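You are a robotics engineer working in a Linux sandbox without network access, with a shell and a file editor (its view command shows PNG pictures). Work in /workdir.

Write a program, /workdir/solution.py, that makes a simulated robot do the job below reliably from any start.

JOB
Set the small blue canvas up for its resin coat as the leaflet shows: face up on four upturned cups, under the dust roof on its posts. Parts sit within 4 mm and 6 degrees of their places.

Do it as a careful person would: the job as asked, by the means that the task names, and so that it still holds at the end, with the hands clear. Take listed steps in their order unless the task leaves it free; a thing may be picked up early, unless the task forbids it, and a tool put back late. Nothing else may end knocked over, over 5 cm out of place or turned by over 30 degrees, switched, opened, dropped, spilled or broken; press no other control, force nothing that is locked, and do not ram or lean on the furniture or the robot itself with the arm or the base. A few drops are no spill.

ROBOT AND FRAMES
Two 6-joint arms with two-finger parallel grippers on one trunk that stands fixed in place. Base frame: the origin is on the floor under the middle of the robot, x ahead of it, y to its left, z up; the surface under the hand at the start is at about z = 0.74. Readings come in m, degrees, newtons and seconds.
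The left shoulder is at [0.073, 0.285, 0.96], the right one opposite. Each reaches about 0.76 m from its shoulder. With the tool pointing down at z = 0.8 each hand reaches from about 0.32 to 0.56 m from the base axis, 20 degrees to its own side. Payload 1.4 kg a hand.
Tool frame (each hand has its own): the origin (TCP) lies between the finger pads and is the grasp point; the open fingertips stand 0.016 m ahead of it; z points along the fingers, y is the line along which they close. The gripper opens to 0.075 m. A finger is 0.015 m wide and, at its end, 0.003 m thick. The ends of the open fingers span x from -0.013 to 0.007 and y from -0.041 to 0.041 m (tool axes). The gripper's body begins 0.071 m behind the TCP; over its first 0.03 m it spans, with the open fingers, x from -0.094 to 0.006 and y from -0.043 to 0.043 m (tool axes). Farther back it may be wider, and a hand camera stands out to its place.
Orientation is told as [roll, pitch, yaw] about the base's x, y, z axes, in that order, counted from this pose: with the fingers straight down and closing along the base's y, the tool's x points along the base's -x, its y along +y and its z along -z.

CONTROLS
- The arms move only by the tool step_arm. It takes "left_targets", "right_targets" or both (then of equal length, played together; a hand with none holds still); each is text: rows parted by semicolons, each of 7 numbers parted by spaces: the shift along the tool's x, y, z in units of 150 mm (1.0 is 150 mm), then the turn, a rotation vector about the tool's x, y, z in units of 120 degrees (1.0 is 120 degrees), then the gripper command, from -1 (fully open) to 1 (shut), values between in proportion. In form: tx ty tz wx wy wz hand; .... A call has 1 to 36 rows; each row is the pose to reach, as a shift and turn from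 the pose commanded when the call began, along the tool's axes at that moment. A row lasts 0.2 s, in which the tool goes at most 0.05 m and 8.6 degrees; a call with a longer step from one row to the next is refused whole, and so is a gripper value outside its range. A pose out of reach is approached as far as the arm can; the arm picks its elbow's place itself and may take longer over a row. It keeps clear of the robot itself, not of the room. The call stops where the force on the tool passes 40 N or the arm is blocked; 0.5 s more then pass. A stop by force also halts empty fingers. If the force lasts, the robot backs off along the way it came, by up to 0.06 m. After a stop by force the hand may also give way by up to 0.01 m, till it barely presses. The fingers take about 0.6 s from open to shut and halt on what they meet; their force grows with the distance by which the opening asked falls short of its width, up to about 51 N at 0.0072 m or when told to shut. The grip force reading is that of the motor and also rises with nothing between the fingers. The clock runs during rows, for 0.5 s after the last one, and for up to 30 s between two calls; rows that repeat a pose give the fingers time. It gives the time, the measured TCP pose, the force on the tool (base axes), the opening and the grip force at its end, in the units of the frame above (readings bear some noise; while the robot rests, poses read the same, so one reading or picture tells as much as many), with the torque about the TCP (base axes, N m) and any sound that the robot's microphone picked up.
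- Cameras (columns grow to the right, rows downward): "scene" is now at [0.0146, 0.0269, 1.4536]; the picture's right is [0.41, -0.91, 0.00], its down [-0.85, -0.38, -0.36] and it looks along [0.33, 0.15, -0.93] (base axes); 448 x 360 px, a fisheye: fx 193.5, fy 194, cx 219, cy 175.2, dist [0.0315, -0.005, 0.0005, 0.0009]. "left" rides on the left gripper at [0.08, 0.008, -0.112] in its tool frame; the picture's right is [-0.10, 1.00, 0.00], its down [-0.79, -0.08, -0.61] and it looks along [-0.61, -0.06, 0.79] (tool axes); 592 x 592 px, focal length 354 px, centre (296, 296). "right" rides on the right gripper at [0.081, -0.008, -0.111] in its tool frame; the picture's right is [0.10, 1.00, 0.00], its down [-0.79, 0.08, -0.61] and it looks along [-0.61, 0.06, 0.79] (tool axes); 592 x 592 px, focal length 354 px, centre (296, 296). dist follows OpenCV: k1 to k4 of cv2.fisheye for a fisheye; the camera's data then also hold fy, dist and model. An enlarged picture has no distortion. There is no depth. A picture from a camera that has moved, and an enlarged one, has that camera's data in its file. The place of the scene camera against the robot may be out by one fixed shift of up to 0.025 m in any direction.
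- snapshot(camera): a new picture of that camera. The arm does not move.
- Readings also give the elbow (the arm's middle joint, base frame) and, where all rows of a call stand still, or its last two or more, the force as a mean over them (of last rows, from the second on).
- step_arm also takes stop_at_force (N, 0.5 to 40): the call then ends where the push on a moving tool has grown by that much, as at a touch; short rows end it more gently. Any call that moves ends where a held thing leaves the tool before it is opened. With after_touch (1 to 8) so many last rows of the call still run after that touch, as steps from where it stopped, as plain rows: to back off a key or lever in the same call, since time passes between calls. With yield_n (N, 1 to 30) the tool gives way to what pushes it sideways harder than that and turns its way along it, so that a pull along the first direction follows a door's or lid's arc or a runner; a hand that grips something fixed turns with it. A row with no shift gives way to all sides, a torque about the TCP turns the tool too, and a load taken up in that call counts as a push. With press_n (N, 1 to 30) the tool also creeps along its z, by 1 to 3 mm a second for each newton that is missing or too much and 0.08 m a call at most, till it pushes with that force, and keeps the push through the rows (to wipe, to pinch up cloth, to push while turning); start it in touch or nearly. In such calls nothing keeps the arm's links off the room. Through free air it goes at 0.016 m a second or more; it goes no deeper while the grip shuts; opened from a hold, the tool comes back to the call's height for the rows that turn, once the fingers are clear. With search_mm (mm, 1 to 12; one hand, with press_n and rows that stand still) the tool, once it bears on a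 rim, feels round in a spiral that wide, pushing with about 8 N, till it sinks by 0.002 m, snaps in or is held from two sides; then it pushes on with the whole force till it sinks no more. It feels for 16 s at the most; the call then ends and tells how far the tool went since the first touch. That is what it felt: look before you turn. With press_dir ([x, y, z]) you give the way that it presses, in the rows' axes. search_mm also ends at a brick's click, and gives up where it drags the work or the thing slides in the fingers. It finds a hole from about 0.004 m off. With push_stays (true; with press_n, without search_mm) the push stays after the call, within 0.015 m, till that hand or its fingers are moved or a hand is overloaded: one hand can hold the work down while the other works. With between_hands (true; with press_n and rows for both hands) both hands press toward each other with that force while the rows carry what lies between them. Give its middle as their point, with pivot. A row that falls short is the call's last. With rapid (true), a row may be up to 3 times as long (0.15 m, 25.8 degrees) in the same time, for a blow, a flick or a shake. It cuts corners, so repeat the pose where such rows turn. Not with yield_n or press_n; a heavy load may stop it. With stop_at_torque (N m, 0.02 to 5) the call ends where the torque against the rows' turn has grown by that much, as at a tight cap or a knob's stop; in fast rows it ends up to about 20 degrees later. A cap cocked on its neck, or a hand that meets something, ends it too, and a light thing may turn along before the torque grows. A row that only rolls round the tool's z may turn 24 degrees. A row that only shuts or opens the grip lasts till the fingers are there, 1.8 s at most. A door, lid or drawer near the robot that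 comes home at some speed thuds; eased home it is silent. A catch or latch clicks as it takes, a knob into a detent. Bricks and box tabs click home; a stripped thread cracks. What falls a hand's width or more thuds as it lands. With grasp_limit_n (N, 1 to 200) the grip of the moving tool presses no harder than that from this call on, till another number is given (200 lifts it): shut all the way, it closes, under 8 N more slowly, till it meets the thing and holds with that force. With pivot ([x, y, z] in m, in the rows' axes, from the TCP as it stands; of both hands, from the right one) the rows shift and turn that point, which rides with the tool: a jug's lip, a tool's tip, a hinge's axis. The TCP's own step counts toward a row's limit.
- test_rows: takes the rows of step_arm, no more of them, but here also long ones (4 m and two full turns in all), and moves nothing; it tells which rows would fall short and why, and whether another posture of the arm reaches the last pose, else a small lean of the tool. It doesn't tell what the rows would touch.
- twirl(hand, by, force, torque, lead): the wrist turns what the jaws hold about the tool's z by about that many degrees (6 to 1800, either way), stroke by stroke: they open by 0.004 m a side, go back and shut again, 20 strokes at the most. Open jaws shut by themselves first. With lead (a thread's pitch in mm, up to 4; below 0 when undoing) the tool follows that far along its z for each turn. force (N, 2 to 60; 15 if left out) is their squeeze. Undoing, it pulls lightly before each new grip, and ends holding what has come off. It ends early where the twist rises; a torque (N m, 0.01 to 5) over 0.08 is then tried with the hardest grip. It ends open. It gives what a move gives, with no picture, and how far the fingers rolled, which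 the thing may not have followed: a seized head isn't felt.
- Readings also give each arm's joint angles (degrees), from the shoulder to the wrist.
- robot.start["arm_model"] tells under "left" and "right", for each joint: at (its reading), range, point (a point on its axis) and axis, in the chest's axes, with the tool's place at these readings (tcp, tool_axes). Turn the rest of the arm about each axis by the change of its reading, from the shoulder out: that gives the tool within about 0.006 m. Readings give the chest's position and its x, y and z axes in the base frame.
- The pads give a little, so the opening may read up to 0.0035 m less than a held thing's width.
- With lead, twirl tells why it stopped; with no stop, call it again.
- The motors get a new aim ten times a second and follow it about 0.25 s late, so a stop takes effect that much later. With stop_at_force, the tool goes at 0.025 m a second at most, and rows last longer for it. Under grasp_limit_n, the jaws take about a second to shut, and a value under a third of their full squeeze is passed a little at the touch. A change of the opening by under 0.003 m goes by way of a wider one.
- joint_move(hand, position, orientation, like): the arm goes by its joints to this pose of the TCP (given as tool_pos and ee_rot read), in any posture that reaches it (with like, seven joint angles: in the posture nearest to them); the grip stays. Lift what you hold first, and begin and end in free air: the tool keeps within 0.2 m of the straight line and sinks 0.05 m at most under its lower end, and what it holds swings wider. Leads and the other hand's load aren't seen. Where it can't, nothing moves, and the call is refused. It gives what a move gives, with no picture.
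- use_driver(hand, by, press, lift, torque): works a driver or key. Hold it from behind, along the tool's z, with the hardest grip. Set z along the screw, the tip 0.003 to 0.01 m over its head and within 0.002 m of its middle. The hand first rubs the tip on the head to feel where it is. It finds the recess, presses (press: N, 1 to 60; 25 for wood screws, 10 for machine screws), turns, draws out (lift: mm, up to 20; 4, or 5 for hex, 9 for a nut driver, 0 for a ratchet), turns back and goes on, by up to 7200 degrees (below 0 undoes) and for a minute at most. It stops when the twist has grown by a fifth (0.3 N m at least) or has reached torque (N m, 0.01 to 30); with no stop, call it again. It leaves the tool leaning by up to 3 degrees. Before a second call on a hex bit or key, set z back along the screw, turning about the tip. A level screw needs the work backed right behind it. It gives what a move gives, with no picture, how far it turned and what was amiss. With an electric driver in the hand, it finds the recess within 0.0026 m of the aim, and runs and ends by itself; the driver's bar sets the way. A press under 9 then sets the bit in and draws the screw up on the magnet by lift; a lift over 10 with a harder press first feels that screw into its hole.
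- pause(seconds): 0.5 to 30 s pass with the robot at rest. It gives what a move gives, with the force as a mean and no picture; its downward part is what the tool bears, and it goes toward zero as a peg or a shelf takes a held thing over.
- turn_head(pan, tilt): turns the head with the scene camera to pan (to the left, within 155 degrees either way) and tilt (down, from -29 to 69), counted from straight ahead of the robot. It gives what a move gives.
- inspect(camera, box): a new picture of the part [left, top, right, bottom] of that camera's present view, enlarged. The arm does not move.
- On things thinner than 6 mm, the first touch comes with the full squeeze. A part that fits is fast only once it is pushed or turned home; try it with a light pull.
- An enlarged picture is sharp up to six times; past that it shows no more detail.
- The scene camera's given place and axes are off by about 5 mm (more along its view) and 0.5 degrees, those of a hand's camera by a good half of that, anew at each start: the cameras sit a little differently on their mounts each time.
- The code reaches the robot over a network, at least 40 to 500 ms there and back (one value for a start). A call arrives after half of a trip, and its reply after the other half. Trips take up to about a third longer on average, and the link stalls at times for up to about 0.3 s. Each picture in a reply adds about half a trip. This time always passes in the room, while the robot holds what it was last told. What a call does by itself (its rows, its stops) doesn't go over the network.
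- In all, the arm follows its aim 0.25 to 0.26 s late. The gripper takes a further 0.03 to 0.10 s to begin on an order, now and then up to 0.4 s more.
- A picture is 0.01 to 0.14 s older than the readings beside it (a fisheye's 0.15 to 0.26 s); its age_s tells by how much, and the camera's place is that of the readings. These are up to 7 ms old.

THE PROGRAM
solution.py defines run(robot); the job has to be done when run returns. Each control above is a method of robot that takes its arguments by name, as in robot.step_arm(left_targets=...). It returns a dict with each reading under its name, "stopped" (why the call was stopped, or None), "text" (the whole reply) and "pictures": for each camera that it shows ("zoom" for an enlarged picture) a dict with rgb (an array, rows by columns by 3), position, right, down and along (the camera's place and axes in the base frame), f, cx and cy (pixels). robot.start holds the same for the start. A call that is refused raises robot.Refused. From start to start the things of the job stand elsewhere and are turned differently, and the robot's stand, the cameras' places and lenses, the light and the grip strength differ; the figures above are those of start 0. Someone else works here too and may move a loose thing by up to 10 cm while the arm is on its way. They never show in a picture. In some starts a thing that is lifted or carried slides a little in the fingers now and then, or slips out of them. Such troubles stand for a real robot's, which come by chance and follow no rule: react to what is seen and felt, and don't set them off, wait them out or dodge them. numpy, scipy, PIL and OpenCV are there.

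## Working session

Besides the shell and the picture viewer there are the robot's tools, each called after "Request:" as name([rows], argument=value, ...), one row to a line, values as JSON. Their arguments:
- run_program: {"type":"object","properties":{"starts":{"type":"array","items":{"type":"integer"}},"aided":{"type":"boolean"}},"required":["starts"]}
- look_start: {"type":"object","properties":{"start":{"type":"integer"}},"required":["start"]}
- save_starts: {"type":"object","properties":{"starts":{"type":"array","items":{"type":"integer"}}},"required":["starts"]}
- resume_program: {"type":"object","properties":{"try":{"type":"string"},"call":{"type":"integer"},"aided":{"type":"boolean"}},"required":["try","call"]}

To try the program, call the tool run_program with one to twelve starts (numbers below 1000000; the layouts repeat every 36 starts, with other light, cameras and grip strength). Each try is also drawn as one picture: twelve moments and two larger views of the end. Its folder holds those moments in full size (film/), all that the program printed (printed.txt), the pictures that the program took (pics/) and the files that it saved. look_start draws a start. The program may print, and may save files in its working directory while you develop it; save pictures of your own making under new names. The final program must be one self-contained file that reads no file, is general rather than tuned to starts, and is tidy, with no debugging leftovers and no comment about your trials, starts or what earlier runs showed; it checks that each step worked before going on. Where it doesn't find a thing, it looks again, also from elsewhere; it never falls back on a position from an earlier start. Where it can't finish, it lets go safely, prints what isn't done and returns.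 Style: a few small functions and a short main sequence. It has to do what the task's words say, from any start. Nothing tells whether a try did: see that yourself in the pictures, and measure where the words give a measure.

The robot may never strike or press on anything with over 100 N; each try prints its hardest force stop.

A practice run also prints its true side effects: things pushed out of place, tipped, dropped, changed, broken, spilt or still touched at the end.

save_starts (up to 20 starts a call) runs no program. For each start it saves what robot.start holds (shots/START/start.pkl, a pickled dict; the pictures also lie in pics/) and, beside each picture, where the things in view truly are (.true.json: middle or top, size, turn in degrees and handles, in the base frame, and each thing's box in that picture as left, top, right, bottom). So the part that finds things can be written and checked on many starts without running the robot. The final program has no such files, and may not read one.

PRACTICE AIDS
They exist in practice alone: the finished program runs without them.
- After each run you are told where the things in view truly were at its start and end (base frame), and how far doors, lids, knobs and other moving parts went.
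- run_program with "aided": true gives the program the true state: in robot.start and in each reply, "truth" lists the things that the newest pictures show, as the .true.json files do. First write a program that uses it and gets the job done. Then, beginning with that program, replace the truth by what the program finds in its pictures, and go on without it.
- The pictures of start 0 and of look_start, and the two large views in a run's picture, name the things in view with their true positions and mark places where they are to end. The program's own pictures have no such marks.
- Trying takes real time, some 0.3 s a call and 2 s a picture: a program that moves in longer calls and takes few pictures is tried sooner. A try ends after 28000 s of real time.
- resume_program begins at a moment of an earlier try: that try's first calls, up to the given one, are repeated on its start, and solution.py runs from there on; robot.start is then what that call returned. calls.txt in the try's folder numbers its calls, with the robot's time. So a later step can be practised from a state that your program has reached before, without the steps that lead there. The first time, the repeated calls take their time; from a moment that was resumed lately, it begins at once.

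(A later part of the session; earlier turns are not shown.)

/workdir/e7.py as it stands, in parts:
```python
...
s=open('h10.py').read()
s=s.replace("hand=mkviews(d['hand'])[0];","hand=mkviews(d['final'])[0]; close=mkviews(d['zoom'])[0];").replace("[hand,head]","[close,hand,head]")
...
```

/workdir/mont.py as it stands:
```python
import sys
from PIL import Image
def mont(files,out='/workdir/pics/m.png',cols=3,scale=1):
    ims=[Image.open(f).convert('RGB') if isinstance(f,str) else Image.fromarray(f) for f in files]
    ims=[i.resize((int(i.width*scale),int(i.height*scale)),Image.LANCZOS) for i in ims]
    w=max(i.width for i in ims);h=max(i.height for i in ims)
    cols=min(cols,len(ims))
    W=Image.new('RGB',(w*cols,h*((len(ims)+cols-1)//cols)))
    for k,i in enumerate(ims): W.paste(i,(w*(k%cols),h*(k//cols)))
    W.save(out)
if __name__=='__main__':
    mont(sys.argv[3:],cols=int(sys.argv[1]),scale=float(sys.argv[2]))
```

Request:
run_program(starts=[5004,5008,5011,5015,5019,5022,5026,5028,5033,5037])

```text
start 5004: the program ran to its end; ended at 908 s after 470 calls; force stops 0; side effects: none; picture: runs/077_start5004/film.png
truly, at the start (base frame, m): drip tray middle [0.41, 0.006, 0.753], turned -89.0 degrees; riser cup middle [0.324, -0.191, 0.762], turned 137.0 degrees; riser cup middle [0.315, -0.303, 0.762], turned -92.0 degrees; riser cup middle [0.263, -0.378, 0.762], turned -162.0 degrees; riser cup middle [0.342, -0.423, 0.762], turned -107.0 degrees; small blue canvas middle [0.471, -0.265, 0.784], turned -90.0 degrees; roof post middle [0.41, -0.383, 0.804], turned -90.0 degrees; roof post middle [0.454, -0.383, 0.804], turned -90.0 degrees; roof post middle [0.498, -0.383, 0.804], turned -90.0 degrees; roof post middle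 [0.542, -0.383, 0.804], turned -90.0 degrees; dust roof middle [0.394, 0.288, 0.766], turned 80.0 degrees; post holder middle [0.476, -0.383, 0.753], turned -90.0 degrees; canvas block middle [0.471, -0.265, 0.757], turned -90.0 degrees; coating leaflet middle [0.657, 0.048, 0.873], turned -85.0 degrees; yellow t-shirt middle [0.443, -0.631, 0.766], its own corners (two of the hem, then the upper outer ends) [[0.461, -0.639, 0.741], [0.427, -0.581, 0.741], [0.405, -0.544, 0.745], [0.509, -0.704, 0.741]], the middle of its top edge [0.442, -0.516, 0.741], 24% lying open
truly, at the end (base frame, m): drip tray middle [0.41, 0.004, 0.753], turned -89.0 degrees; riser cup middle [0.359, 0.053, 0.766], turned -20.0 degrees; riser cup middle [0.361, -0.047, 0.766], turned -68.0 degrees; small blue canvas middle [0.412, 0.005, 0.798], turned -88.0 degrees; roof post middle [0.493, 0.111, 0.804], turned -34.0 degrees; roof post middle [0.323, 0.107, 0.804], turned -10.0 degrees; roof post middle [0.498, -0.099, 0.804], turned -59.0 degrees; roof post middle [0.328, -0.103, 0.804], turned -40.0 degrees; dust roof middle [0.411, 0.004, 0.87], turned 91.0 degrees; red tape gun middle [0.445, 0.539, 0.769], turned 10.0 degrees; yellow t-shirt middle [0.443, -0.631, 0.766], its own corners (two of the hem, then the upper outer ends) [[0.461, -0.639, 0.741], [0.427, -0.581, 0.741], [0.405, -0.544, 0.745], [0.509, -0.704, 0.741]], the middle of its top edge [0.442, -0.516, 0.741], 24% lying open; brown carton back bottom flap middle [0.322, 0.815, 0.751], turned to 0.0 degrees (shut 90.0, open 0.0); post holder middle [0.471, -0.382, 0.753], turned -90.0 degrees
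truly, parts that move: brown carton back bottom flap turns from 90 (shut) to 0 (open) degrees: 0 at the start, 0 to 0 on the way, 0 at the end; brown carton right bottom flap turns from 90 (shut) to 0 (open) degrees: -0 at the start, -0 to -0 on the way, -0 at the end; brown carton right wall turns from 90 (shut) to 0 (open) degrees: 2 at the start, 2 to 2 on the way, 2 at the end
Trouble: a post does not enter its socket
The canvas lies on its cups under the roof.

start 5008: the program ran to its end; ended at 784 s after 473 calls; force stops 0; side effects: none; picture: runs/077_start5008/film.png
truly, at the start (base frame, m): drip tray middle [0.406, 0.05, 0.753], turned -93.0 degrees; riser cup middle [0.237, -0.159, 0.762], turned 74.0 degrees; riser cup middle [0.276, -0.261, 0.762], turned -90.0 degrees; riser cup middle [0.268, -0.337, 0.762], turned 74.0 degrees; riser cup middle [0.654, -0.334, 0.762], turned -93.0 degrees; small blue canvas middle [0.427, -0.193, 0.784], turned -94.0 degrees; roof post middle [0.343, -0.317, 0.804], turned -89.0 degrees; roof post middle [0.387, -0.316, 0.804], turned -89.0 degrees; roof post middle [0.431, -0.315, 0.804], turned -89.0 degrees; roof post middle [0.475, -0.314, 0.804], turned -89.0 degrees; dust roof middle [0.375, 0.324, 0.766], turned -13.0 degrees; yellow t-shirt middle [0.393, -0.581, 0.766], its own corners (two of the hem, then the upper outer ends) [[0.411, -0.589, 0.741], [0.377, -0.531, 0.741], [0.355, -0.494, 0.745], [0.459, -0.654, 0.741]], the middle of its top edge [0.392, -0.466, 0.741], 24% lying open; canvas block middle [0.427, -0.193, 0.757], turned -94.0 degrees; post holder middle [0.409, -0.316, 0.753], turned -89.0 degrees; coating leaflet middle [0.64, 0.082, 0.873], turned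 -87.0 degrees
truly, at the end (base frame, m): drip tray middle [0.406, 0.049, 0.753], turned -93.0 degrees; riser cup middle [0.358, 0.1, 0.766], turned 125.0 degrees; riser cup middle [0.353, 0.0, 0.766], turned -176.0 degrees; small blue canvas middle [0.406, 0.047, 0.798], turned -92.0 degrees; roof post middle [0.496, 0.15, 0.804], turned 1.0 degrees; roof post middle [0.326, 0.157, 0.804], turned -20.0 degrees; roof post middle [0.484, -0.059, 0.804], turned -43.0 degrees; roof post middle [0.317, -0.053, 0.804], turned -37.0 degrees; dust roof middle [0.407, 0.047, 0.87], turned -92.0 degrees; yellow t-shirt middle [0.393, -0.581, 0.766], its own corners (two of the hem, then the upper outer ends) [[0.411, -0.589, 0.741], [0.377, -0.531, 0.741], [0.355, -0.494, 0.745], [0.459, -0.654, 0.741]], the middle of its top edge [0.392, -0.466, 0.741], 24% lying open; red tape gun middle [0.395, 0.589, 0.769], turned 10.0 degrees; brown carton back bottom flap middle [0.273, 0.865, 0.751], turned to 0.0 degrees (shut 90.0, open 0.0); post holder middle [0.41, -0.315, 0.753], turned -88.0 degrees
truly, parts that move: brown carton back bottom flap turns from 90 (shut) to 0 (open) degrees: 0 at the start, 0 to 0 on the way, 0 at the end; brown carton right bottom flap turns from 90 (shut) to 0 (open) degrees: -0 at the start, -0 to -0 on the way, -0 at the end; brown carton right wall turns from 90 (shut) to 0 (open) degrees: 2 at the start, 2 to 2 on the way, 2 at the end
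The canvas lies on its cups under the roof.

start 5011: the program ran to its end; ended at 954 s after 441 calls; force stops 0; side effects: none; picture: runs/077_start5011/film.png
truly, at the start (base frame, m): drip tray middle [0.43, 0.093, 0.753], turned -91.0 degrees; riser cup middle [0.281, -0.153, 0.762], turned -103.0 degrees; riser cup middle [0.315, -0.379, 0.762], turned -173.0 degrees; riser cup middle [0.273, -0.262, 0.762], turned -160.0 degrees; riser cup middle [0.348, -0.247, 0.762], turned -179.0 degrees; small blue canvas middle [0.486, -0.157, 0.784], turned -76.0 degrees; roof post middle [0.448, -0.337, 0.804], turned -76.0 degrees; roof post middle [0.491, -0.326, 0.804], turned -76.0 degrees; roof post middle [0.534, -0.315, 0.804], turned -76.0 degrees; roof post middle [0.576, -0.304, 0.804], turned -76.0 degrees; dust roof middle [0.425, 0.351, 0.766], turned -175.0 degrees; yellow t-shirt middle [0.443, -0.581, 0.766], its own corners (two of the hem, then the upper outer ends) [[0.461, -0.589, 0.741], [0.427, -0.531, 0.741], [0.405, -0.494, 0.745], [0.509, -0.654, 0.741]], the middle of its top edge [0.442, -0.466, 0.741], 24% lying open; canvas block middle [0.486, -0.157, 0.757], turned -76.0 degrees; post holder middle [0.512, -0.321, 0.753], turned -76.0 degrees; coating leaflet middle [0.697, 0.068, 0.873], turned -89.0 degrees
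truly, at the end (base frame, m): drip tray middle [0.431, 0.093, 0.753], turned -92.0 degrees; riser cup middle [0.382, 0.145, 0.766], turned -69.0 degrees; riser cup middle [0.48, 0.041, 0.766], turned -91.0 degrees; riser cup middle [0.38, 0.045, 0.766], turned -168.0 degrees; riser cup middle [0.484, 0.14, 0.766], turned 179.0 degrees; small blue canvas middle [0.431, 0.092, 0.798], turned -2.0 degrees; roof post middle [0.52, 0.195, 0.804], turned 0.0 degrees; roof post middle [0.351, 0.201, 0.804], turned -14.0 degrees; roof post middle [0.513, -0.015, 0.804], turned -47.0 degrees; roof post middle [0.343, -0.009, 0.804], turned -29.0 degrees; dust roof middle [0.431, 0.093, 0.87], turned 88.0 degrees; yellow t-shirt middle [0.443, -0.581, 0.766], its own corners (two of the hem, then the upper outer ends) [[0.461, -0.589, 0.741], [0.427, -0.531, 0.741], [0.405, -0.494, 0.745], [0.509, -0.654, 0.741]], the middle of its top edge [0.442, -0.466, 0.741], 24% lying open; red tape gun middle [0.445, 0.589, 0.769], turned 10.0 degrees
truly, parts that move: brown carton right bottom flap turns from 90 (shut) to 0 (open) degrees: -0 at the start, -0 to -0 on the way, -0 at the end; brown carton back bottom flap turns from 90 (shut) to 0 (open) degrees: 0 at the start, 0 to 0 on the way, 0 at the end
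Trouble: a post does not enter its socket
The canvas lies on its cups under the roof.

start 5015: the program ran to its end; ended at 833 s after 419 calls; force stops 0; side effects: none; picture: runs/077_start5015/film.png
truly, at the start (base frame, m): drip tray middle [0.468, -0.035, 0.753], turned 78.0 degrees; riser cup middle [0.337, -0.247, 0.762], turned 161.0 degrees; riser cup middle [0.428, -0.246, 0.762], turned -94.0 degrees; riser cup middle [0.388, -0.363, 0.762], turned 26.0 degrees; riser cup middle [0.681, -0.253, 0.762], turned -174.0 degrees; small blue canvas middle [0.556, -0.245, 0.784], turned -90.0 degrees; roof post middle [0.481, -0.376, 0.804], turned -85.0 degrees; roof post middle [0.525, -0.372, 0.804], turned -85.0 degrees; roof post middle [0.569, -0.368, 0.804], turned -85.0 degrees; roof post middle [0.613, -0.365, 0.804], turned -85.0 degrees; dust roof middle [0.445, 0.263, 0.766], turned -103.0 degrees; yellow t-shirt middle [0.493, -0.631, 0.766], its own corners (two of the hem, then the upper outer ends) [[0.511, -0.639, 0.741], [0.477, -0.581, 0.741], [0.455, -0.544, 0.745], [0.559, -0.704, 0.741]], the middle of its top edge [0.492, -0.516, 0.741], 24% lying open; post holder middle [0.547, -0.37, 0.753], turned -85.0 degrees
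truly, at the end (base frame, m): drip tray middle [0.468, -0.035, 0.753], turned 78.0 degrees; riser cup middle [0.409, -0.074, 0.766], turned -175.0 degrees; riser cup middle [0.431, 0.025, 0.766], turned -65.0 degrees; small blue canvas middle [0.468, -0.034, 0.798], turned -102.0 degrees; roof post middle [0.574, 0.049, 0.804], turned -43.0 degrees; roof post middle [0.407, 0.085, 0.804], turned -24.0 degrees; roof post middle [0.529, -0.156, 0.804], turned -65.0 degrees; roof post middle [0.363, -0.12, 0.804], turned -54.0 degrees; dust roof middle [0.468, -0.035, 0.87], turned -102.0 degrees; yellow t-shirt middle [0.493, -0.631, 0.766], its own corners (two of the hem, then the upper outer ends) [[0.511, -0.639, 0.741], [0.477, -0.581, 0.741], [0.455, -0.544, 0.745], [0.559, -0.704, 0.741]], the middle of its top edge [0.492, -0.516, 0.741], 24% lying open; brown carton back bottom flap middle [0.372, 0.815, 0.751], turned to 0.0 degrees (shut 90.0, open 0.0)
truly, parts that move: brown carton back bottom flap turns from 90 (shut) to 0 (open) degrees: 0 at the start, 0 to 0 on the way, 0 at the end; brown carton right bottom flap turns from 90 (shut) to 0 (open) degrees: -0 at the start, -0 to -0 on the way, -0 at the end
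The canvas lies on its cups under the roof.

start 5019: the program ran to its end; ended at 810 s after 462 calls; force stops 0; side effects: none; picture: runs/077_start5019/film.png
truly, at the start (base frame, m): drip tray middle [0.452, 0.055, 0.753], turned -89.0 degrees; riser cup middle [0.286, -0.122, 0.762], turned -143.0 degrees; riser cup middle [0.348, -0.231, 0.762], turned -94.0 degrees; riser cup middle [0.306, -0.33, 0.762], turned 172.0 degrees; riser cup middle [0.385, -0.12, 0.762], turned -179.0 degrees; small blue canvas middle [0.524, -0.217, 0.784], turned -88.0 degrees; roof post middle [0.415, -0.344, 0.804], turned -90.0 degrees; roof post middle [0.459, -0.345, 0.804], turned -90.0 degrees; roof post middle [0.503, -0.345, 0.804], turned -90.0 degrees; roof post middle [0.547, -0.345, 0.804], turned -90.0 degrees; dust roof middle [0.441, 0.33, 0.766], turned -89.0 degrees; yellow t-shirt middle [0.443, -0.581, 0.766], its own corners (two of the hem, then the upper outer ends) [[0.461, -0.589, 0.741], [0.427, -0.531, 0.741], [0.405, -0.494, 0.745], [0.509, -0.654, 0.741]], the middle of its top edge [0.442, -0.466, 0.741], 24% lying open; post holder middle [0.481, -0.345, 0.753], turned -90.0 degrees; canvas block middle [0.524, -0.217, 0.757], turned -88.0 degrees; coating leaflet middle [0.681, 0.122, 0.873], turned -89.0 degrees
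truly, at the end (base frame, m): drip tray middle [0.452, 0.055, 0.753], turned -89.0 degrees; riser cup middle [0.401, 0.103, 0.766], turned -112.0 degrees; riser cup middle [0.403, 0.003, 0.766], turned -133.0 degrees; small blue canvas middle [0.453, 0.054, 0.798], turned -179.0 degrees; roof post middle [0.535, 0.161, 0.804], turned -17.0 degrees; roof post middle [0.365, 0.159, 0.804], turned -22.0 degrees; roof post middle [0.539, -0.049, 0.804], turned -52.0 degrees; roof post middle [0.368, -0.052, 0.804], turned -46.0 degrees; dust roof middle [0.452, 0.055, 0.87], turned -89.0 degrees; yellow t-shirt middle [0.443, -0.581, 0.766], its own corners (two of the hem, then the upper outer ends) [[0.461, -0.589, 0.741], [0.427, -0.531, 0.741], [0.405, -0.494, 0.745], [0.509, -0.654, 0.741]], the middle of its top edge [0.442, -0.466, 0.741], 24% lying open; red tape gun middle [0.445, 0.589, 0.769], turned 10.0 degrees
truly, parts that move: brown carton right bottom flap turns from 90 (shut) to 0 (open) degrees: -0 at the start, -0 to -0 on the way, -0 at the end
Trouble: a post does not enter its socket
The canvas lies on its cups under the roof.

start 5022: the program ran to its end; ended at 874 s after 437 calls; force stops 0; side effects: none; picture: runs/077_start5022/film.png
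truly, at the start (base frame, m): drip tray middle [0.401, 0.061, 0.753], turned 91.0 degrees; riser cup middle [0.309, -0.134, 0.762], turned -76.0 degrees; riser cup middle [0.349, -0.334, 0.762], turned -72.0 degrees; riser cup middle [0.24, -0.33, 0.762], turned 106.0 degrees; riser cup middle [0.354, -0.246, 0.762], turned -179.0 degrees; small blue canvas middle [0.499, -0.204, 0.784], turned -89.0 degrees; roof post middle [0.444, -0.331, 0.804], turned -92.0 degrees; roof post middle [0.488, -0.332, 0.804], turned -92.0 degrees; roof post middle [0.532, -0.334, 0.804], turned -92.0 degrees; roof post middle [0.576, -0.336, 0.804], turned -92.0 degrees; dust roof middle [0.415, 0.326, 0.766], turned -91.0 degrees; yellow t-shirt middle [0.443, -0.581, 0.766], its own corners (two of the hem, then the upper outer ends) [[0.461, -0.589, 0.741], [0.427, -0.531, 0.741], [0.405, -0.494, 0.745], [0.509, -0.654, 0.741]], the middle of its top edge [0.442, -0.466, 0.741], 24% lying open; canvas block middle [0.499, -0.204, 0.757], turned -89.0 degrees; post holder middle [0.51, -0.333, 0.753], turned -92.0 degrees
truly, at the end (base frame, m): drip tray middle [0.4, 0.06, 0.753], turned 90.0 degrees; riser cup middle [0.351, 0.011, 0.766], turned -120.0 degrees; riser cup middle [0.35, 0.11, 0.766], turned -137.0 degrees; small blue canvas middle [0.399, 0.06, 0.798], turned -180.0 degrees; roof post middle [0.484, 0.166, 0.804], turned -5.0 degrees; roof post middle [0.314, 0.164, 0.804], turned -29.0 degrees; roof post middle [0.486, -0.044, 0.804], turned -60.0 degrees; roof post middle [0.316, -0.046, 0.804], turned -48.0 degrees; dust roof middle [0.4, 0.06, 0.87], turned -89.0 degrees; yellow t-shirt middle [0.443, -0.581, 0.766], its own corners (two of the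 hem, then the upper outer ends) [[0.461, -0.589, 0.741], [0.427, -0.531, 0.741], [0.405, -0.494, 0.745], [0.509, -0.654, 0.741]], the middle of its top edge [0.442, -0.466, 0.741], 24% lying open; red tape gun middle [0.445, 0.589, 0.769], turned 10.0 degrees
truly, parts that move: brown carton right bottom flap turns from 90 (shut) to 0 (open) degrees: -0 at the start, -0 to -0 on the way, -0 at the end; brown carton back bottom flap turns from 90 (shut) to 0 (open) degrees: 0 at the start, 0 to 0 on the way, 0 at the end
The canvas lies on its cups under the roof.

start 5026: the program ran to its end; ended at 932 s after 469 calls; force stops 0; side effects: none; picture: runs/077_start5026/film.png
truly, at the start (base frame, m): drip tray middle [0.501, -0.098, 0.753], turned -88.0 degrees; riser cup middle [0.32, -0.13, 0.762], turned 69.0 degrees; riser cup middle [0.33, -0.215, 0.762], turned 57.0 degrees; riser cup middle [0.373, -0.469, 0.762], turned -111.0 degrees; riser cup middle [0.366, -0.356, 0.762], turned 108.0 degrees; small blue canvas middle [0.506, -0.348, 0.784], turned -85.0 degrees; roof post middle [0.527, -0.488, 0.804], turned -93.0 degrees; roof post middle [0.571, -0.49, 0.804], turned -93.0 degrees; roof post middle [0.615, -0.492, 0.804], turned -93.0 degrees; dust roof middle [0.467, 0.173, 0.766], turned -86.0 degrees; canvas block middle [0.506, -0.348, 0.757], turned -85.0 degrees; post holder middle [0.549, -0.489, 0.753], turned -93.0 degrees
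truly, at the end (base frame, m): drip tray middle [0.507, -0.101, 0.753], turned -86.0 degrees; riser cup middle [0.454, -0.055, 0.766], turned 67.0 degrees; riser cup middle [0.461, -0.156, 0.766], turned 62.0 degrees; riser cup middle [0.553, -0.046, 0.766], turned -49.0 degrees; small blue canvas middle [0.507, -0.101, 0.798], turned 4.0 degrees; roof post middle [0.584, 0.011, 0.804], turned -55.0 degrees; roof post middle [0.599, -0.199, 0.804], turned -50.0 degrees; roof post middle [0.414, -0.003, 0.804], turned -14.0 degrees; roof post middle [0.43, -0.212, 0.804], turned -62.0 degrees; dust roof middle [0.508, -0.102, 0.87], turned -85.0 degrees; brown carton back bottom flap middle [0.372, 0.715, 0.751], turned to 0.0 degrees (shut 90.0, open 0.0)
truly, parts that move: brown carton back bottom flap turns from 90 (shut) to 0 (open) degrees: 0 at the start, 0 to 0 on the way, 0 at the end; brown carton right bottom flap turns from 90 (shut) to 0 (open) degrees: -0 at the start, -0 to -0 on the way, -0 at the end; brown carton right wall turns from 90 (shut) to 0 (open) degrees: 2 at the start, 2 to 2 on the way, 2 at the end
Trouble: a post does not enter its socket
The canvas lies on its cups under the roof.

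start 5028: the program ran to its end; ended at 740 s after 392 calls; force stops 0; side effects: none; picture: runs/077_start5028/film.png
truly, at the start (base frame, m): drip tray middle [0.462, -0.078, 0.753], turned -90.0 degrees; riser cup middle [0.274, -0.313, 0.762], turned -101.0 degrees; riser cup middle [0.306, -0.483, 0.762], turned -3.0 degrees; riser cup middle [0.435, -0.32, 0.762], turned 44.0 degrees; riser cup middle [0.245, -0.193, 0.762], turned 28.0 degrees; small blue canvas middle [0.593, -0.305, 0.784], turned -96.0 degrees; roof post middle [0.415, -0.444, 0.804], turned -90.0 degrees; roof post middle [0.459, -0.444, 0.804], turned -90.0 degrees; roof post middle [0.503, -0.444, 0.804], turned -90.0 degrees; roof post middle [0.547, -0.444, 0.804], turned -90.0 degrees; dust roof middle [0.407, 0.229, 0.766], turned -169.0 degrees; yellow t-shirt middle [0.443, -0.681, 0.766], its own corners (two of the hem, then the upper outer ends) [[0.461, -0.689, 0.741], [0.427, -0.63, 0.741], [0.405, -0.594, 0.745], [0.509, -0.754, 0.741]], the middle of its top edge [0.443, -0.566, 0.741], 24% lying open; post holder middle [0.481, -0.444, 0.753], turned -90.0 degrees; coating leaflet middle [0.681, 0.053, 0.873], turned -91.0 degrees
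truly, at the end (base frame, m): drip tray middle [0.461, -0.079, 0.753], turned -90.0 degrees; riser cup middle [0.412, -0.129, 0.766], turned -71.0 degrees; riser cup middle [0.412, -0.029, 0.766], turned -16.0 degrees; small blue canvas middle [0.463, -0.079, 0.798], turned -90.0 degrees; roof post middle [0.547, 0.026, 0.804], turned -54.0 degrees; roof post middle [0.546, -0.184, 0.804], turned -56.0 degrees; roof post middle [0.377, 0.026, 0.804], turned -26.0 degrees; roof post middle [0.376, -0.184, 0.804], turned -56.0 degrees; dust roof middle [0.46, -0.078, 0.87], turned 90.0 degrees; brown carton back bottom flap middle [0.322, 0.765, 0.751], turned to 0.0 degrees (shut 90.0, open 0.0); red tape gun middle [0.445, 0.489, 0.769], turned 10.0 degrees; yellow t-shirt middle [0.443, -0.681, 0.766], its own corners (two of the hem, then the upper outer ends) [[0.461, -0.689, 0.741], [0.427, -0.63, 0.741], [0.405, -0.594, 0.745], [0.509, -0.754, 0.741]], the middle of its top edge [0.443, -0.566, 0.741], 24% lying open; brown carton back wall middle [0.411, 0.765, 0.751], turned to 178.0 degrees (shut 90.0, open 0.0); post holder middle [0.475, -0.441, 0.753], turned -89.0 degrees
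truly, parts that move: brown carton back bottom flap turns from 90 (shut) to 0 (open) degrees: 0 at the start, 0 to 0 on the way, 0 at the end; brown carton back wall turns from 90 (shut) to 0 (open) degrees: 178 at the start, 178 to 178 on the way, 178 at the end; brown carton right bottom flap turns from 90 (shut) to 0 (open) degrees: -0 at the start, -0 to -0 on the way, -0 at the end; brown carton right wall turns from 90 (shut) to 0 (open) degrees: 2 at the start, 2 to 2 on the way, 2 at the end
The canvas lies on its cups under the roof.

start 5033: the program ran to its end; ended at 954 s after 456 calls; force stops 0; side effects: none; picture: runs/077_start5033/film.png
truly, at the start (base frame, m): drip tray middle [0.413, -0.055, 0.753], turned 99.0 degrees; riser cup middle [0.279, -0.259, 0.762], turned 0.0 degrees; riser cup middle [0.354, -0.328, 0.762], turned 155.0 degrees; riser cup middle [0.33, -0.428, 0.762], turned -71.0 degrees; small blue canvas middle [0.495, -0.302, 0.784], turned -94.0 degrees; roof post middle [0.403, -0.426, 0.804], turned -91.0 degrees; roof post middle [0.447, -0.426, 0.804], turned -91.0 degrees; roof post middle [0.491, -0.427, 0.804], turned -91.0 degrees; roof post middle [0.535, -0.427, 0.804], turned -91.0 degrees; dust roof middle [0.45, 0.227, 0.766], turned -90.0 degrees; yellow t-shirt middle [0.443, -0.681, 0.766], its own corners (two of the hem, then the upper outer ends) [[0.461, -0.689, 0.741], [0.427, -0.631, 0.741], [0.405, -0.594, 0.745], [0.509, -0.754, 0.741]], the middle of its top edge [0.442, -0.566, 0.741], 24% lying open; post holder middle [0.469, -0.427, 0.753], turned -91.0 degrees; canvas block middle [0.495, -0.302, 0.757], turned -94.0 degrees; coating leaflet middle [0.685, 0.057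, 0.873], turned -86.0 degrees
truly, at the end (base frame, m): drip tray middle [0.413, -0.055, 0.753], turned 98.0 degrees; riser cup middle [0.371, -0.113, 0.766], turned 21.0 degrees; riser cup middle [0.357, -0.014, 0.766], turned -21.0 degrees; small blue canvas middle [0.413, -0.056, 0.798], turned -171.0 degrees; roof post middle [0.482, 0.061, 0.804], turned -53.0 degrees; roof post middle [0.513, -0.146, 0.804], turned -41.0 degrees; roof post middle [0.313, 0.037, 0.804], turned -40.0 degrees; roof post middle [0.344, -0.171, 0.804], turned -52.0 degrees; dust roof middle [0.413, -0.053, 0.87], turned -82.0 degrees; brown carton back bottom flap middle [0.322, 0.765, 0.751], turned to 0.0 degrees (shut 90.0, open 0.0); red tape gun middle [0.445, 0.489, 0.769], turned 10.0 degrees; yellow t-shirt middle [0.443, -0.681, 0.766], its own corners (two of the hem, then the upper outer ends) [[0.461, -0.689, 0.741], [0.427, -0.631, 0.741], [0.405, -0.594, 0.745], [0.509, -0.754, 0.741]], the middle of its top edge [0.442, -0.566, 0.741], 24% lying open; brown carton back wall middle [0.411, 0.765, 0.751], turned to 178.0 degrees (shut 90.0, open 0.0)
truly, parts that move: brown carton back bottom flap turns from 90 (shut) to 0 (open) degrees: 0 at the start, 0 to 0 on the way, 0 at the end; brown carton back wall turns from 90 (shut) to 0 (open) degrees: 178 at the start, 178 to 178 on the way, 178 at the end; brown carton right bottom flap turns from 90 (shut) to 0 (open) degrees: -0 at the start, -0 to -0 on the way, -0 at the end; brown carton right wall turns from 90 (shut) to 0 (open) degrees: 2 at the start, 2 to 2 on the way, 2 at the end
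Trouble: a post does not enter its socket
The canvas lies on its cups under the roof.

start 5037: the program ran to its end; ended at 937 s after 474 calls; force stops 0; side effects: none; picture: runs/077_start5037/film.png
truly, at the start (base frame, m): drip tray middle [0.398, 0.051, 0.753], turned 0.0 degrees; riser cup middle [0.314, -0.137, 0.762], turned -7.0 degrees; riser cup middle [0.286, -0.222, 0.762], turned -143.0 degrees; riser cup middle [0.328, -0.308, 0.762], turned -15.0 degrees; riser cup middle [0.395, -0.388, 0.762], turned -91.0 degrees; small blue canvas middle [0.472, -0.172, 0.784], turned -91.0 degrees; roof post middle [0.457, -0.316, 0.804], turned -83.0 degrees; roof post middle [0.5, -0.311, 0.804], turned -83.0 degrees; roof post middle [0.544, -0.305, 0.804], turned -83.0 degrees; roof post middle [0.588, -0.3, 0.804], turned -83.0 degrees; dust roof middle [0.409, 0.318, 0.766], turned -89.0 degrees; post holder middle [0.522, -0.308, 0.753], turned -83.0 degrees; coating leaflet middle [0.686, 0.096, 0.873], turned -91.0 degrees; yellow t-shirt middle [0.443, -0.581, 0.766], its own corners (two of the hem, then the upper outer ends) [[0.461, -0.589, 0.741], [0.427, -0.531, 0.741], [0.405, -0.494, 0.745], [0.509, -0.654, 0.741]], the middle of its top edge [0.442, -0.466, 0.741], 24% lying open
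truly, at the end (base frame, m): drip tray middle [0.396, 0.049, 0.753], turned 0.0 degrees; riser cup middle [0.345, 0.1, 0.766], turned -2.0 degrees; riser cup middle [0.347, 0.0, 0.766], turned -124.0 degrees; riser cup middle [0.446, 0.1, 0.766], turned -26.0 degrees; small blue canvas middle [0.396, 0.049, 0.798], turned 0.0 degrees; roof post middle [0.501, 0.134, 0.804], turned -4.0 degrees; roof post middle [0.501, -0.036, 0.804], turned -42.0 degrees; roof post middle [0.291, 0.134, 0.804], turned -14.0 degrees; roof post middle [0.29, -0.036, 0.804], turned -23.0 degrees; dust roof middle [0.395, 0.05, 0.87], turned -180.0 degrees; yellow t-shirt middle [0.443, -0.581, 0.766], its own corners (two of the hem, then the upper outer ends) [[0.461, -0.589, 0.741], [0.427, -0.531, 0.741], [0.405, -0.494, 0.745], [0.509, -0.654, 0.741]], the middle of its top edge [0.442, -0.466, 0.741], 24% lying open; red tape gun middle [0.445, 0.589, 0.769], turned 10.0 degrees
truly, parts that move: brown carton right bottom flap turns from 90 (shut) to 0 (open) degrees: -0 at the start, -0 to -0 on the way, -0 at the end
Trouble: the right arm stopped: stopped in row 11 (right hand): the held thing left the tool; the commanded pose is now the measured one
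Trouble: the left arm stopped: stopped in row 23 (left hand): the held thing left the tool; the commanded pose is now the measured one
The canvas lies on its cups under the roof.
```

```bash
cd /workdir && cat > g2.py <<'E'
import numpy as np
R={5004:((410,4,-89),[(359,53),(361,-47)],(412,5,-88),[(493,111),(323,107),(498,-99),(328,-103)],(411,4,91)),
5008:((406,49,-93),[(358,100),(353,0)],(406,47,-92),[(496,150),(326,157),(484,-59),(317,-53)],(407,47,-92)),
5011:((431,93,-92),[(382,145),(480,41),(380,45),(484,140)],(431,92,-2),[(520,195),(351,201),(513,-15),(343,-9)],(431,93,88)),
5015:((468,-35,78),[(409,-74),(431,25)],(468,-34,-102),[(574,49),(407,85),(529,-156),(363,-120)],(468,-35,-102)),
5019:((452,55,-89),[(401,103),(403,3)],(453,54,-179),[(535,161),(365,159),(539,-49),(368,-52)],(452,55,-89)),
5022:((400,60,90),[(351,11),(350,110)],(399,60,-180),[(484,166),(314,164),(486,-44),(316,-46)],(400,60,-89)),
5026:((507,-101,-86),[(454,-55),(461,-156),(553,-46)],(507,-101,4),[(584,11),(599,-199),(414,-3),(430,-212)],(508,-102,-85)),
5028:((461,-79,-90),[(412,-129),(412,-29)],(463,-79,-90),[(547,26),(546,-184),(377,26),(376,-184)],(460,-78,90)),
5033:((413,-55,98),[(371,-113),(357,-14)],(413,-56,-171),[(482,61),(513,-146),(313,37),(344,-171)],(413,-53,-82)),
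5037:((396,49,0),[(345,100),(347,0),(446,100)],(396,49,0),[(501,134),(501,-36),(291,134),(290,-36)],(395,50,-180))}
w=lambda a,p:(a+p/2)%p-p/2
for n,(t,cups,c,posts,r) in R.items():
    a=np.radians(t[2]);M=np.array([[np.cos(a),np.sin(a)],[-np.sin(a),np.cos(a)]]);f=lambda p,g:np.linalg.norm(abs(M@np.subtract(p[:2],t[:2]))-g)
    print(n,f"cups({len(cups)}) {max(f(p,(50,50)) for p in cups):.1f} canvas {f(c,0):.1f} {w(c[2]-t[2],90):.0f}deg posts {max(f(p,(105,85)) for p in posts):.1f} roof {f(r,0):.1f} {w(r[2]-t[2],180):.0f}deg")
E
python3 g2.py
python3 - <<'E'
import glob,sys
sys.path.insert(0,'/workdir')
from mont import mont
mont([sorted(glob.glob(d+'/pics/*_zoom.png'))[-1] for d in sorted(glob.glob('/workdir/runs/077_*'))],cols=5,scale=.7)
E
cmp solution.py runs/077_start5037/solution.py && echo "solution.py is the tested one"; grep -n "log(\|open(\|pickle\|truth" solution.py
```

```text
5004 cups(2) 0.2 canvas 2.2 1deg posts 1.3 roof 1.0 0deg
5008 cups(2) 1.7 canvas 2.0 1deg posts 2.1 roof 2.2 1deg
5011 cups(4) 1.8 canvas 1.0 0deg posts 1.3 roof 0.0 0deg
5015 cups(2) 1.7 canvas 1.0 0deg posts 1.5 roof 0.0 0deg
5019 cups(2) 1.1 canvas 1.4 0deg posts 1.0 roof 0.0 0deg
5022 cups(2) 1.4 canvas 1.0 0deg posts 1.4 roof 0.0 1deg
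5026 cups(3) 1.7 canvas 0.0 0deg posts 1.4 roof 1.4 1deg
5028 cups(2) 1.0 canvas 2.0 0deg posts 1.0 roof 1.4 0deg
5033 cups(2) 1.6 canvas 1.0 1deg posts 1.7 roof 2.0 0deg
5037 cups(3) 1.4 canvas 0.0 0deg posts 1.0 roof 1.4 0deg
solution.py is the tested one
91:        r, g, b = cv2.split(np.log(self.smooth + 12))
1198:def into_the_open(arm, part):
```

View /workdir/pics/m.png

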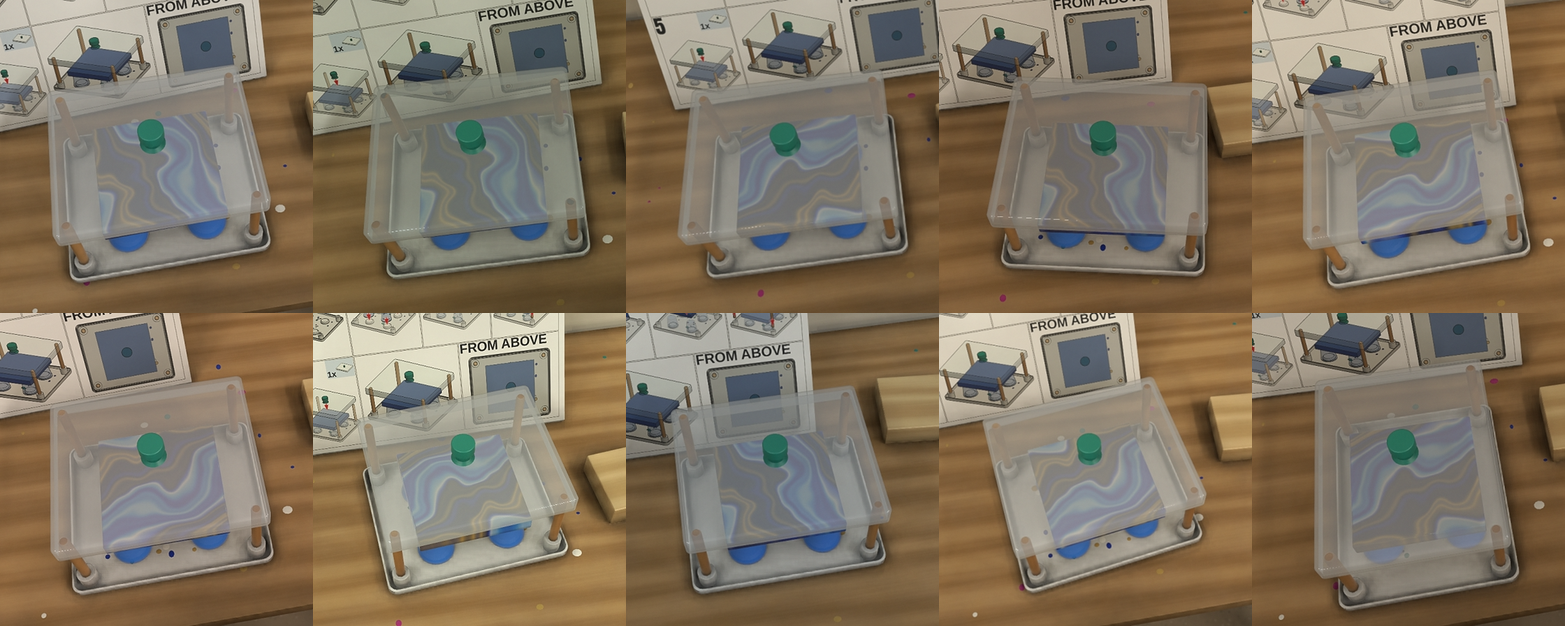

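View /workdir/runs/077_start5037/film.png

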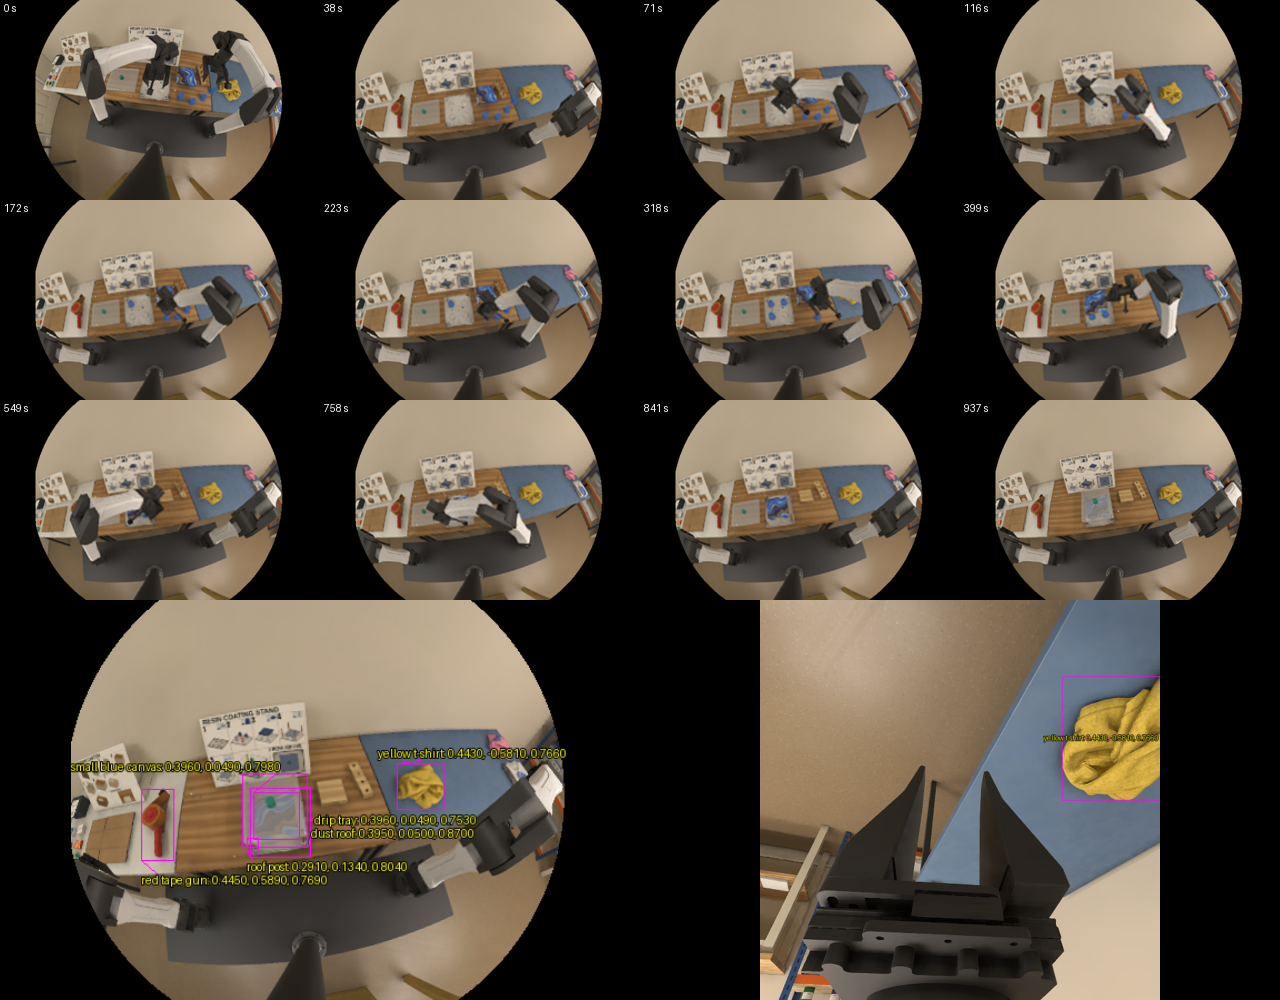

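```bash
cd /workdir && python3 - <<'E'
import glob,sys
from mont import mont
d='runs/077_start5037'
calls=[l.split() for l in open(d+'/calls.txt')]
pics=sorted(glob.glob(d+'/pics/*.png'))[3:]
shots=[c for c in calls if c[3] in('snapshot','inspect')]
print(len(pics),len(shots))
out=[]
for c in calls[5:]:
    if c[3]=='pause':
        k=sum(int(s[0])<int(c[0]) for s in shots); print(c,pics[k-1]); out+=[pics[k-1],pics[k+2],pics[k+3]]
mont(out,cols=3,scale=.7)
E
```

```text
287 287
['81', '171.7', 's', 'pause'] runs/077_start5037/pics/096_right.png
['431', '864.2', 's', 'pause'] runs/077_start5037/pics/476_left.png
```

View /workdir/pics/m.png

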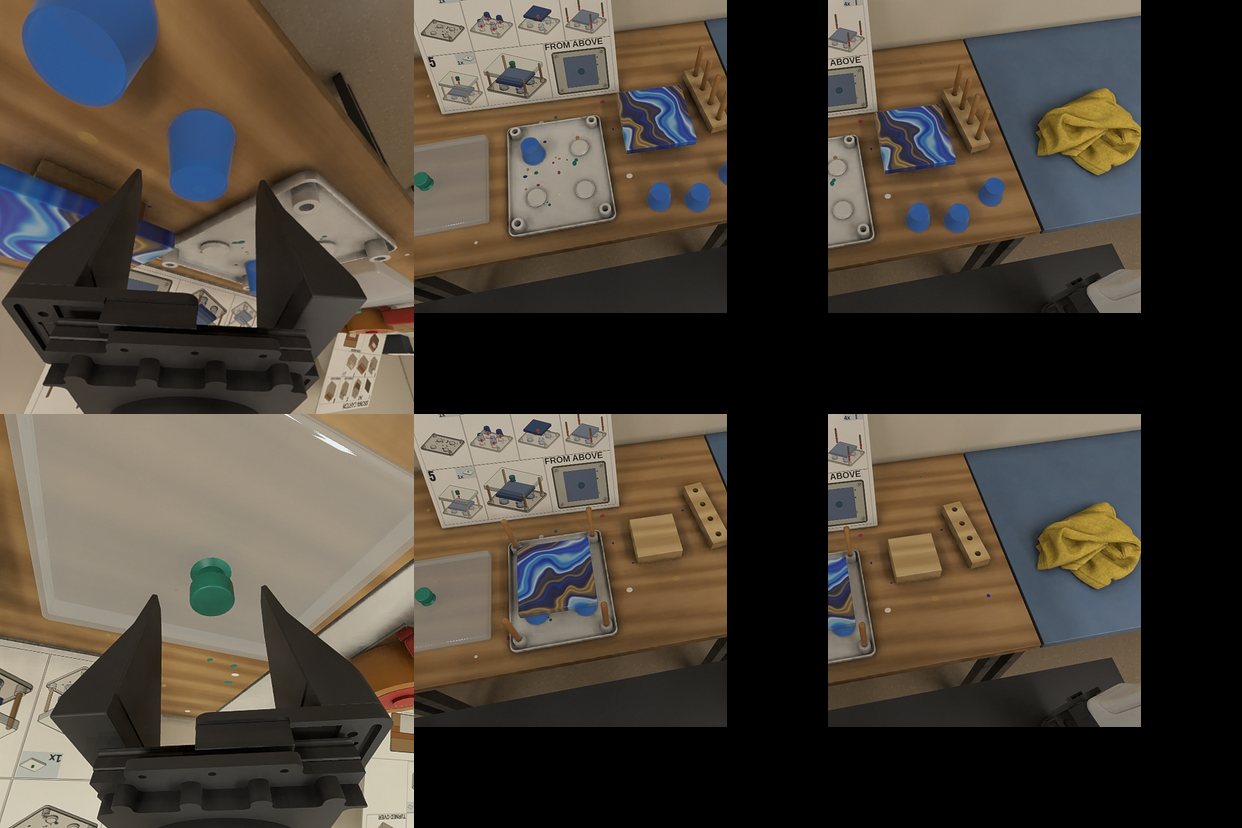

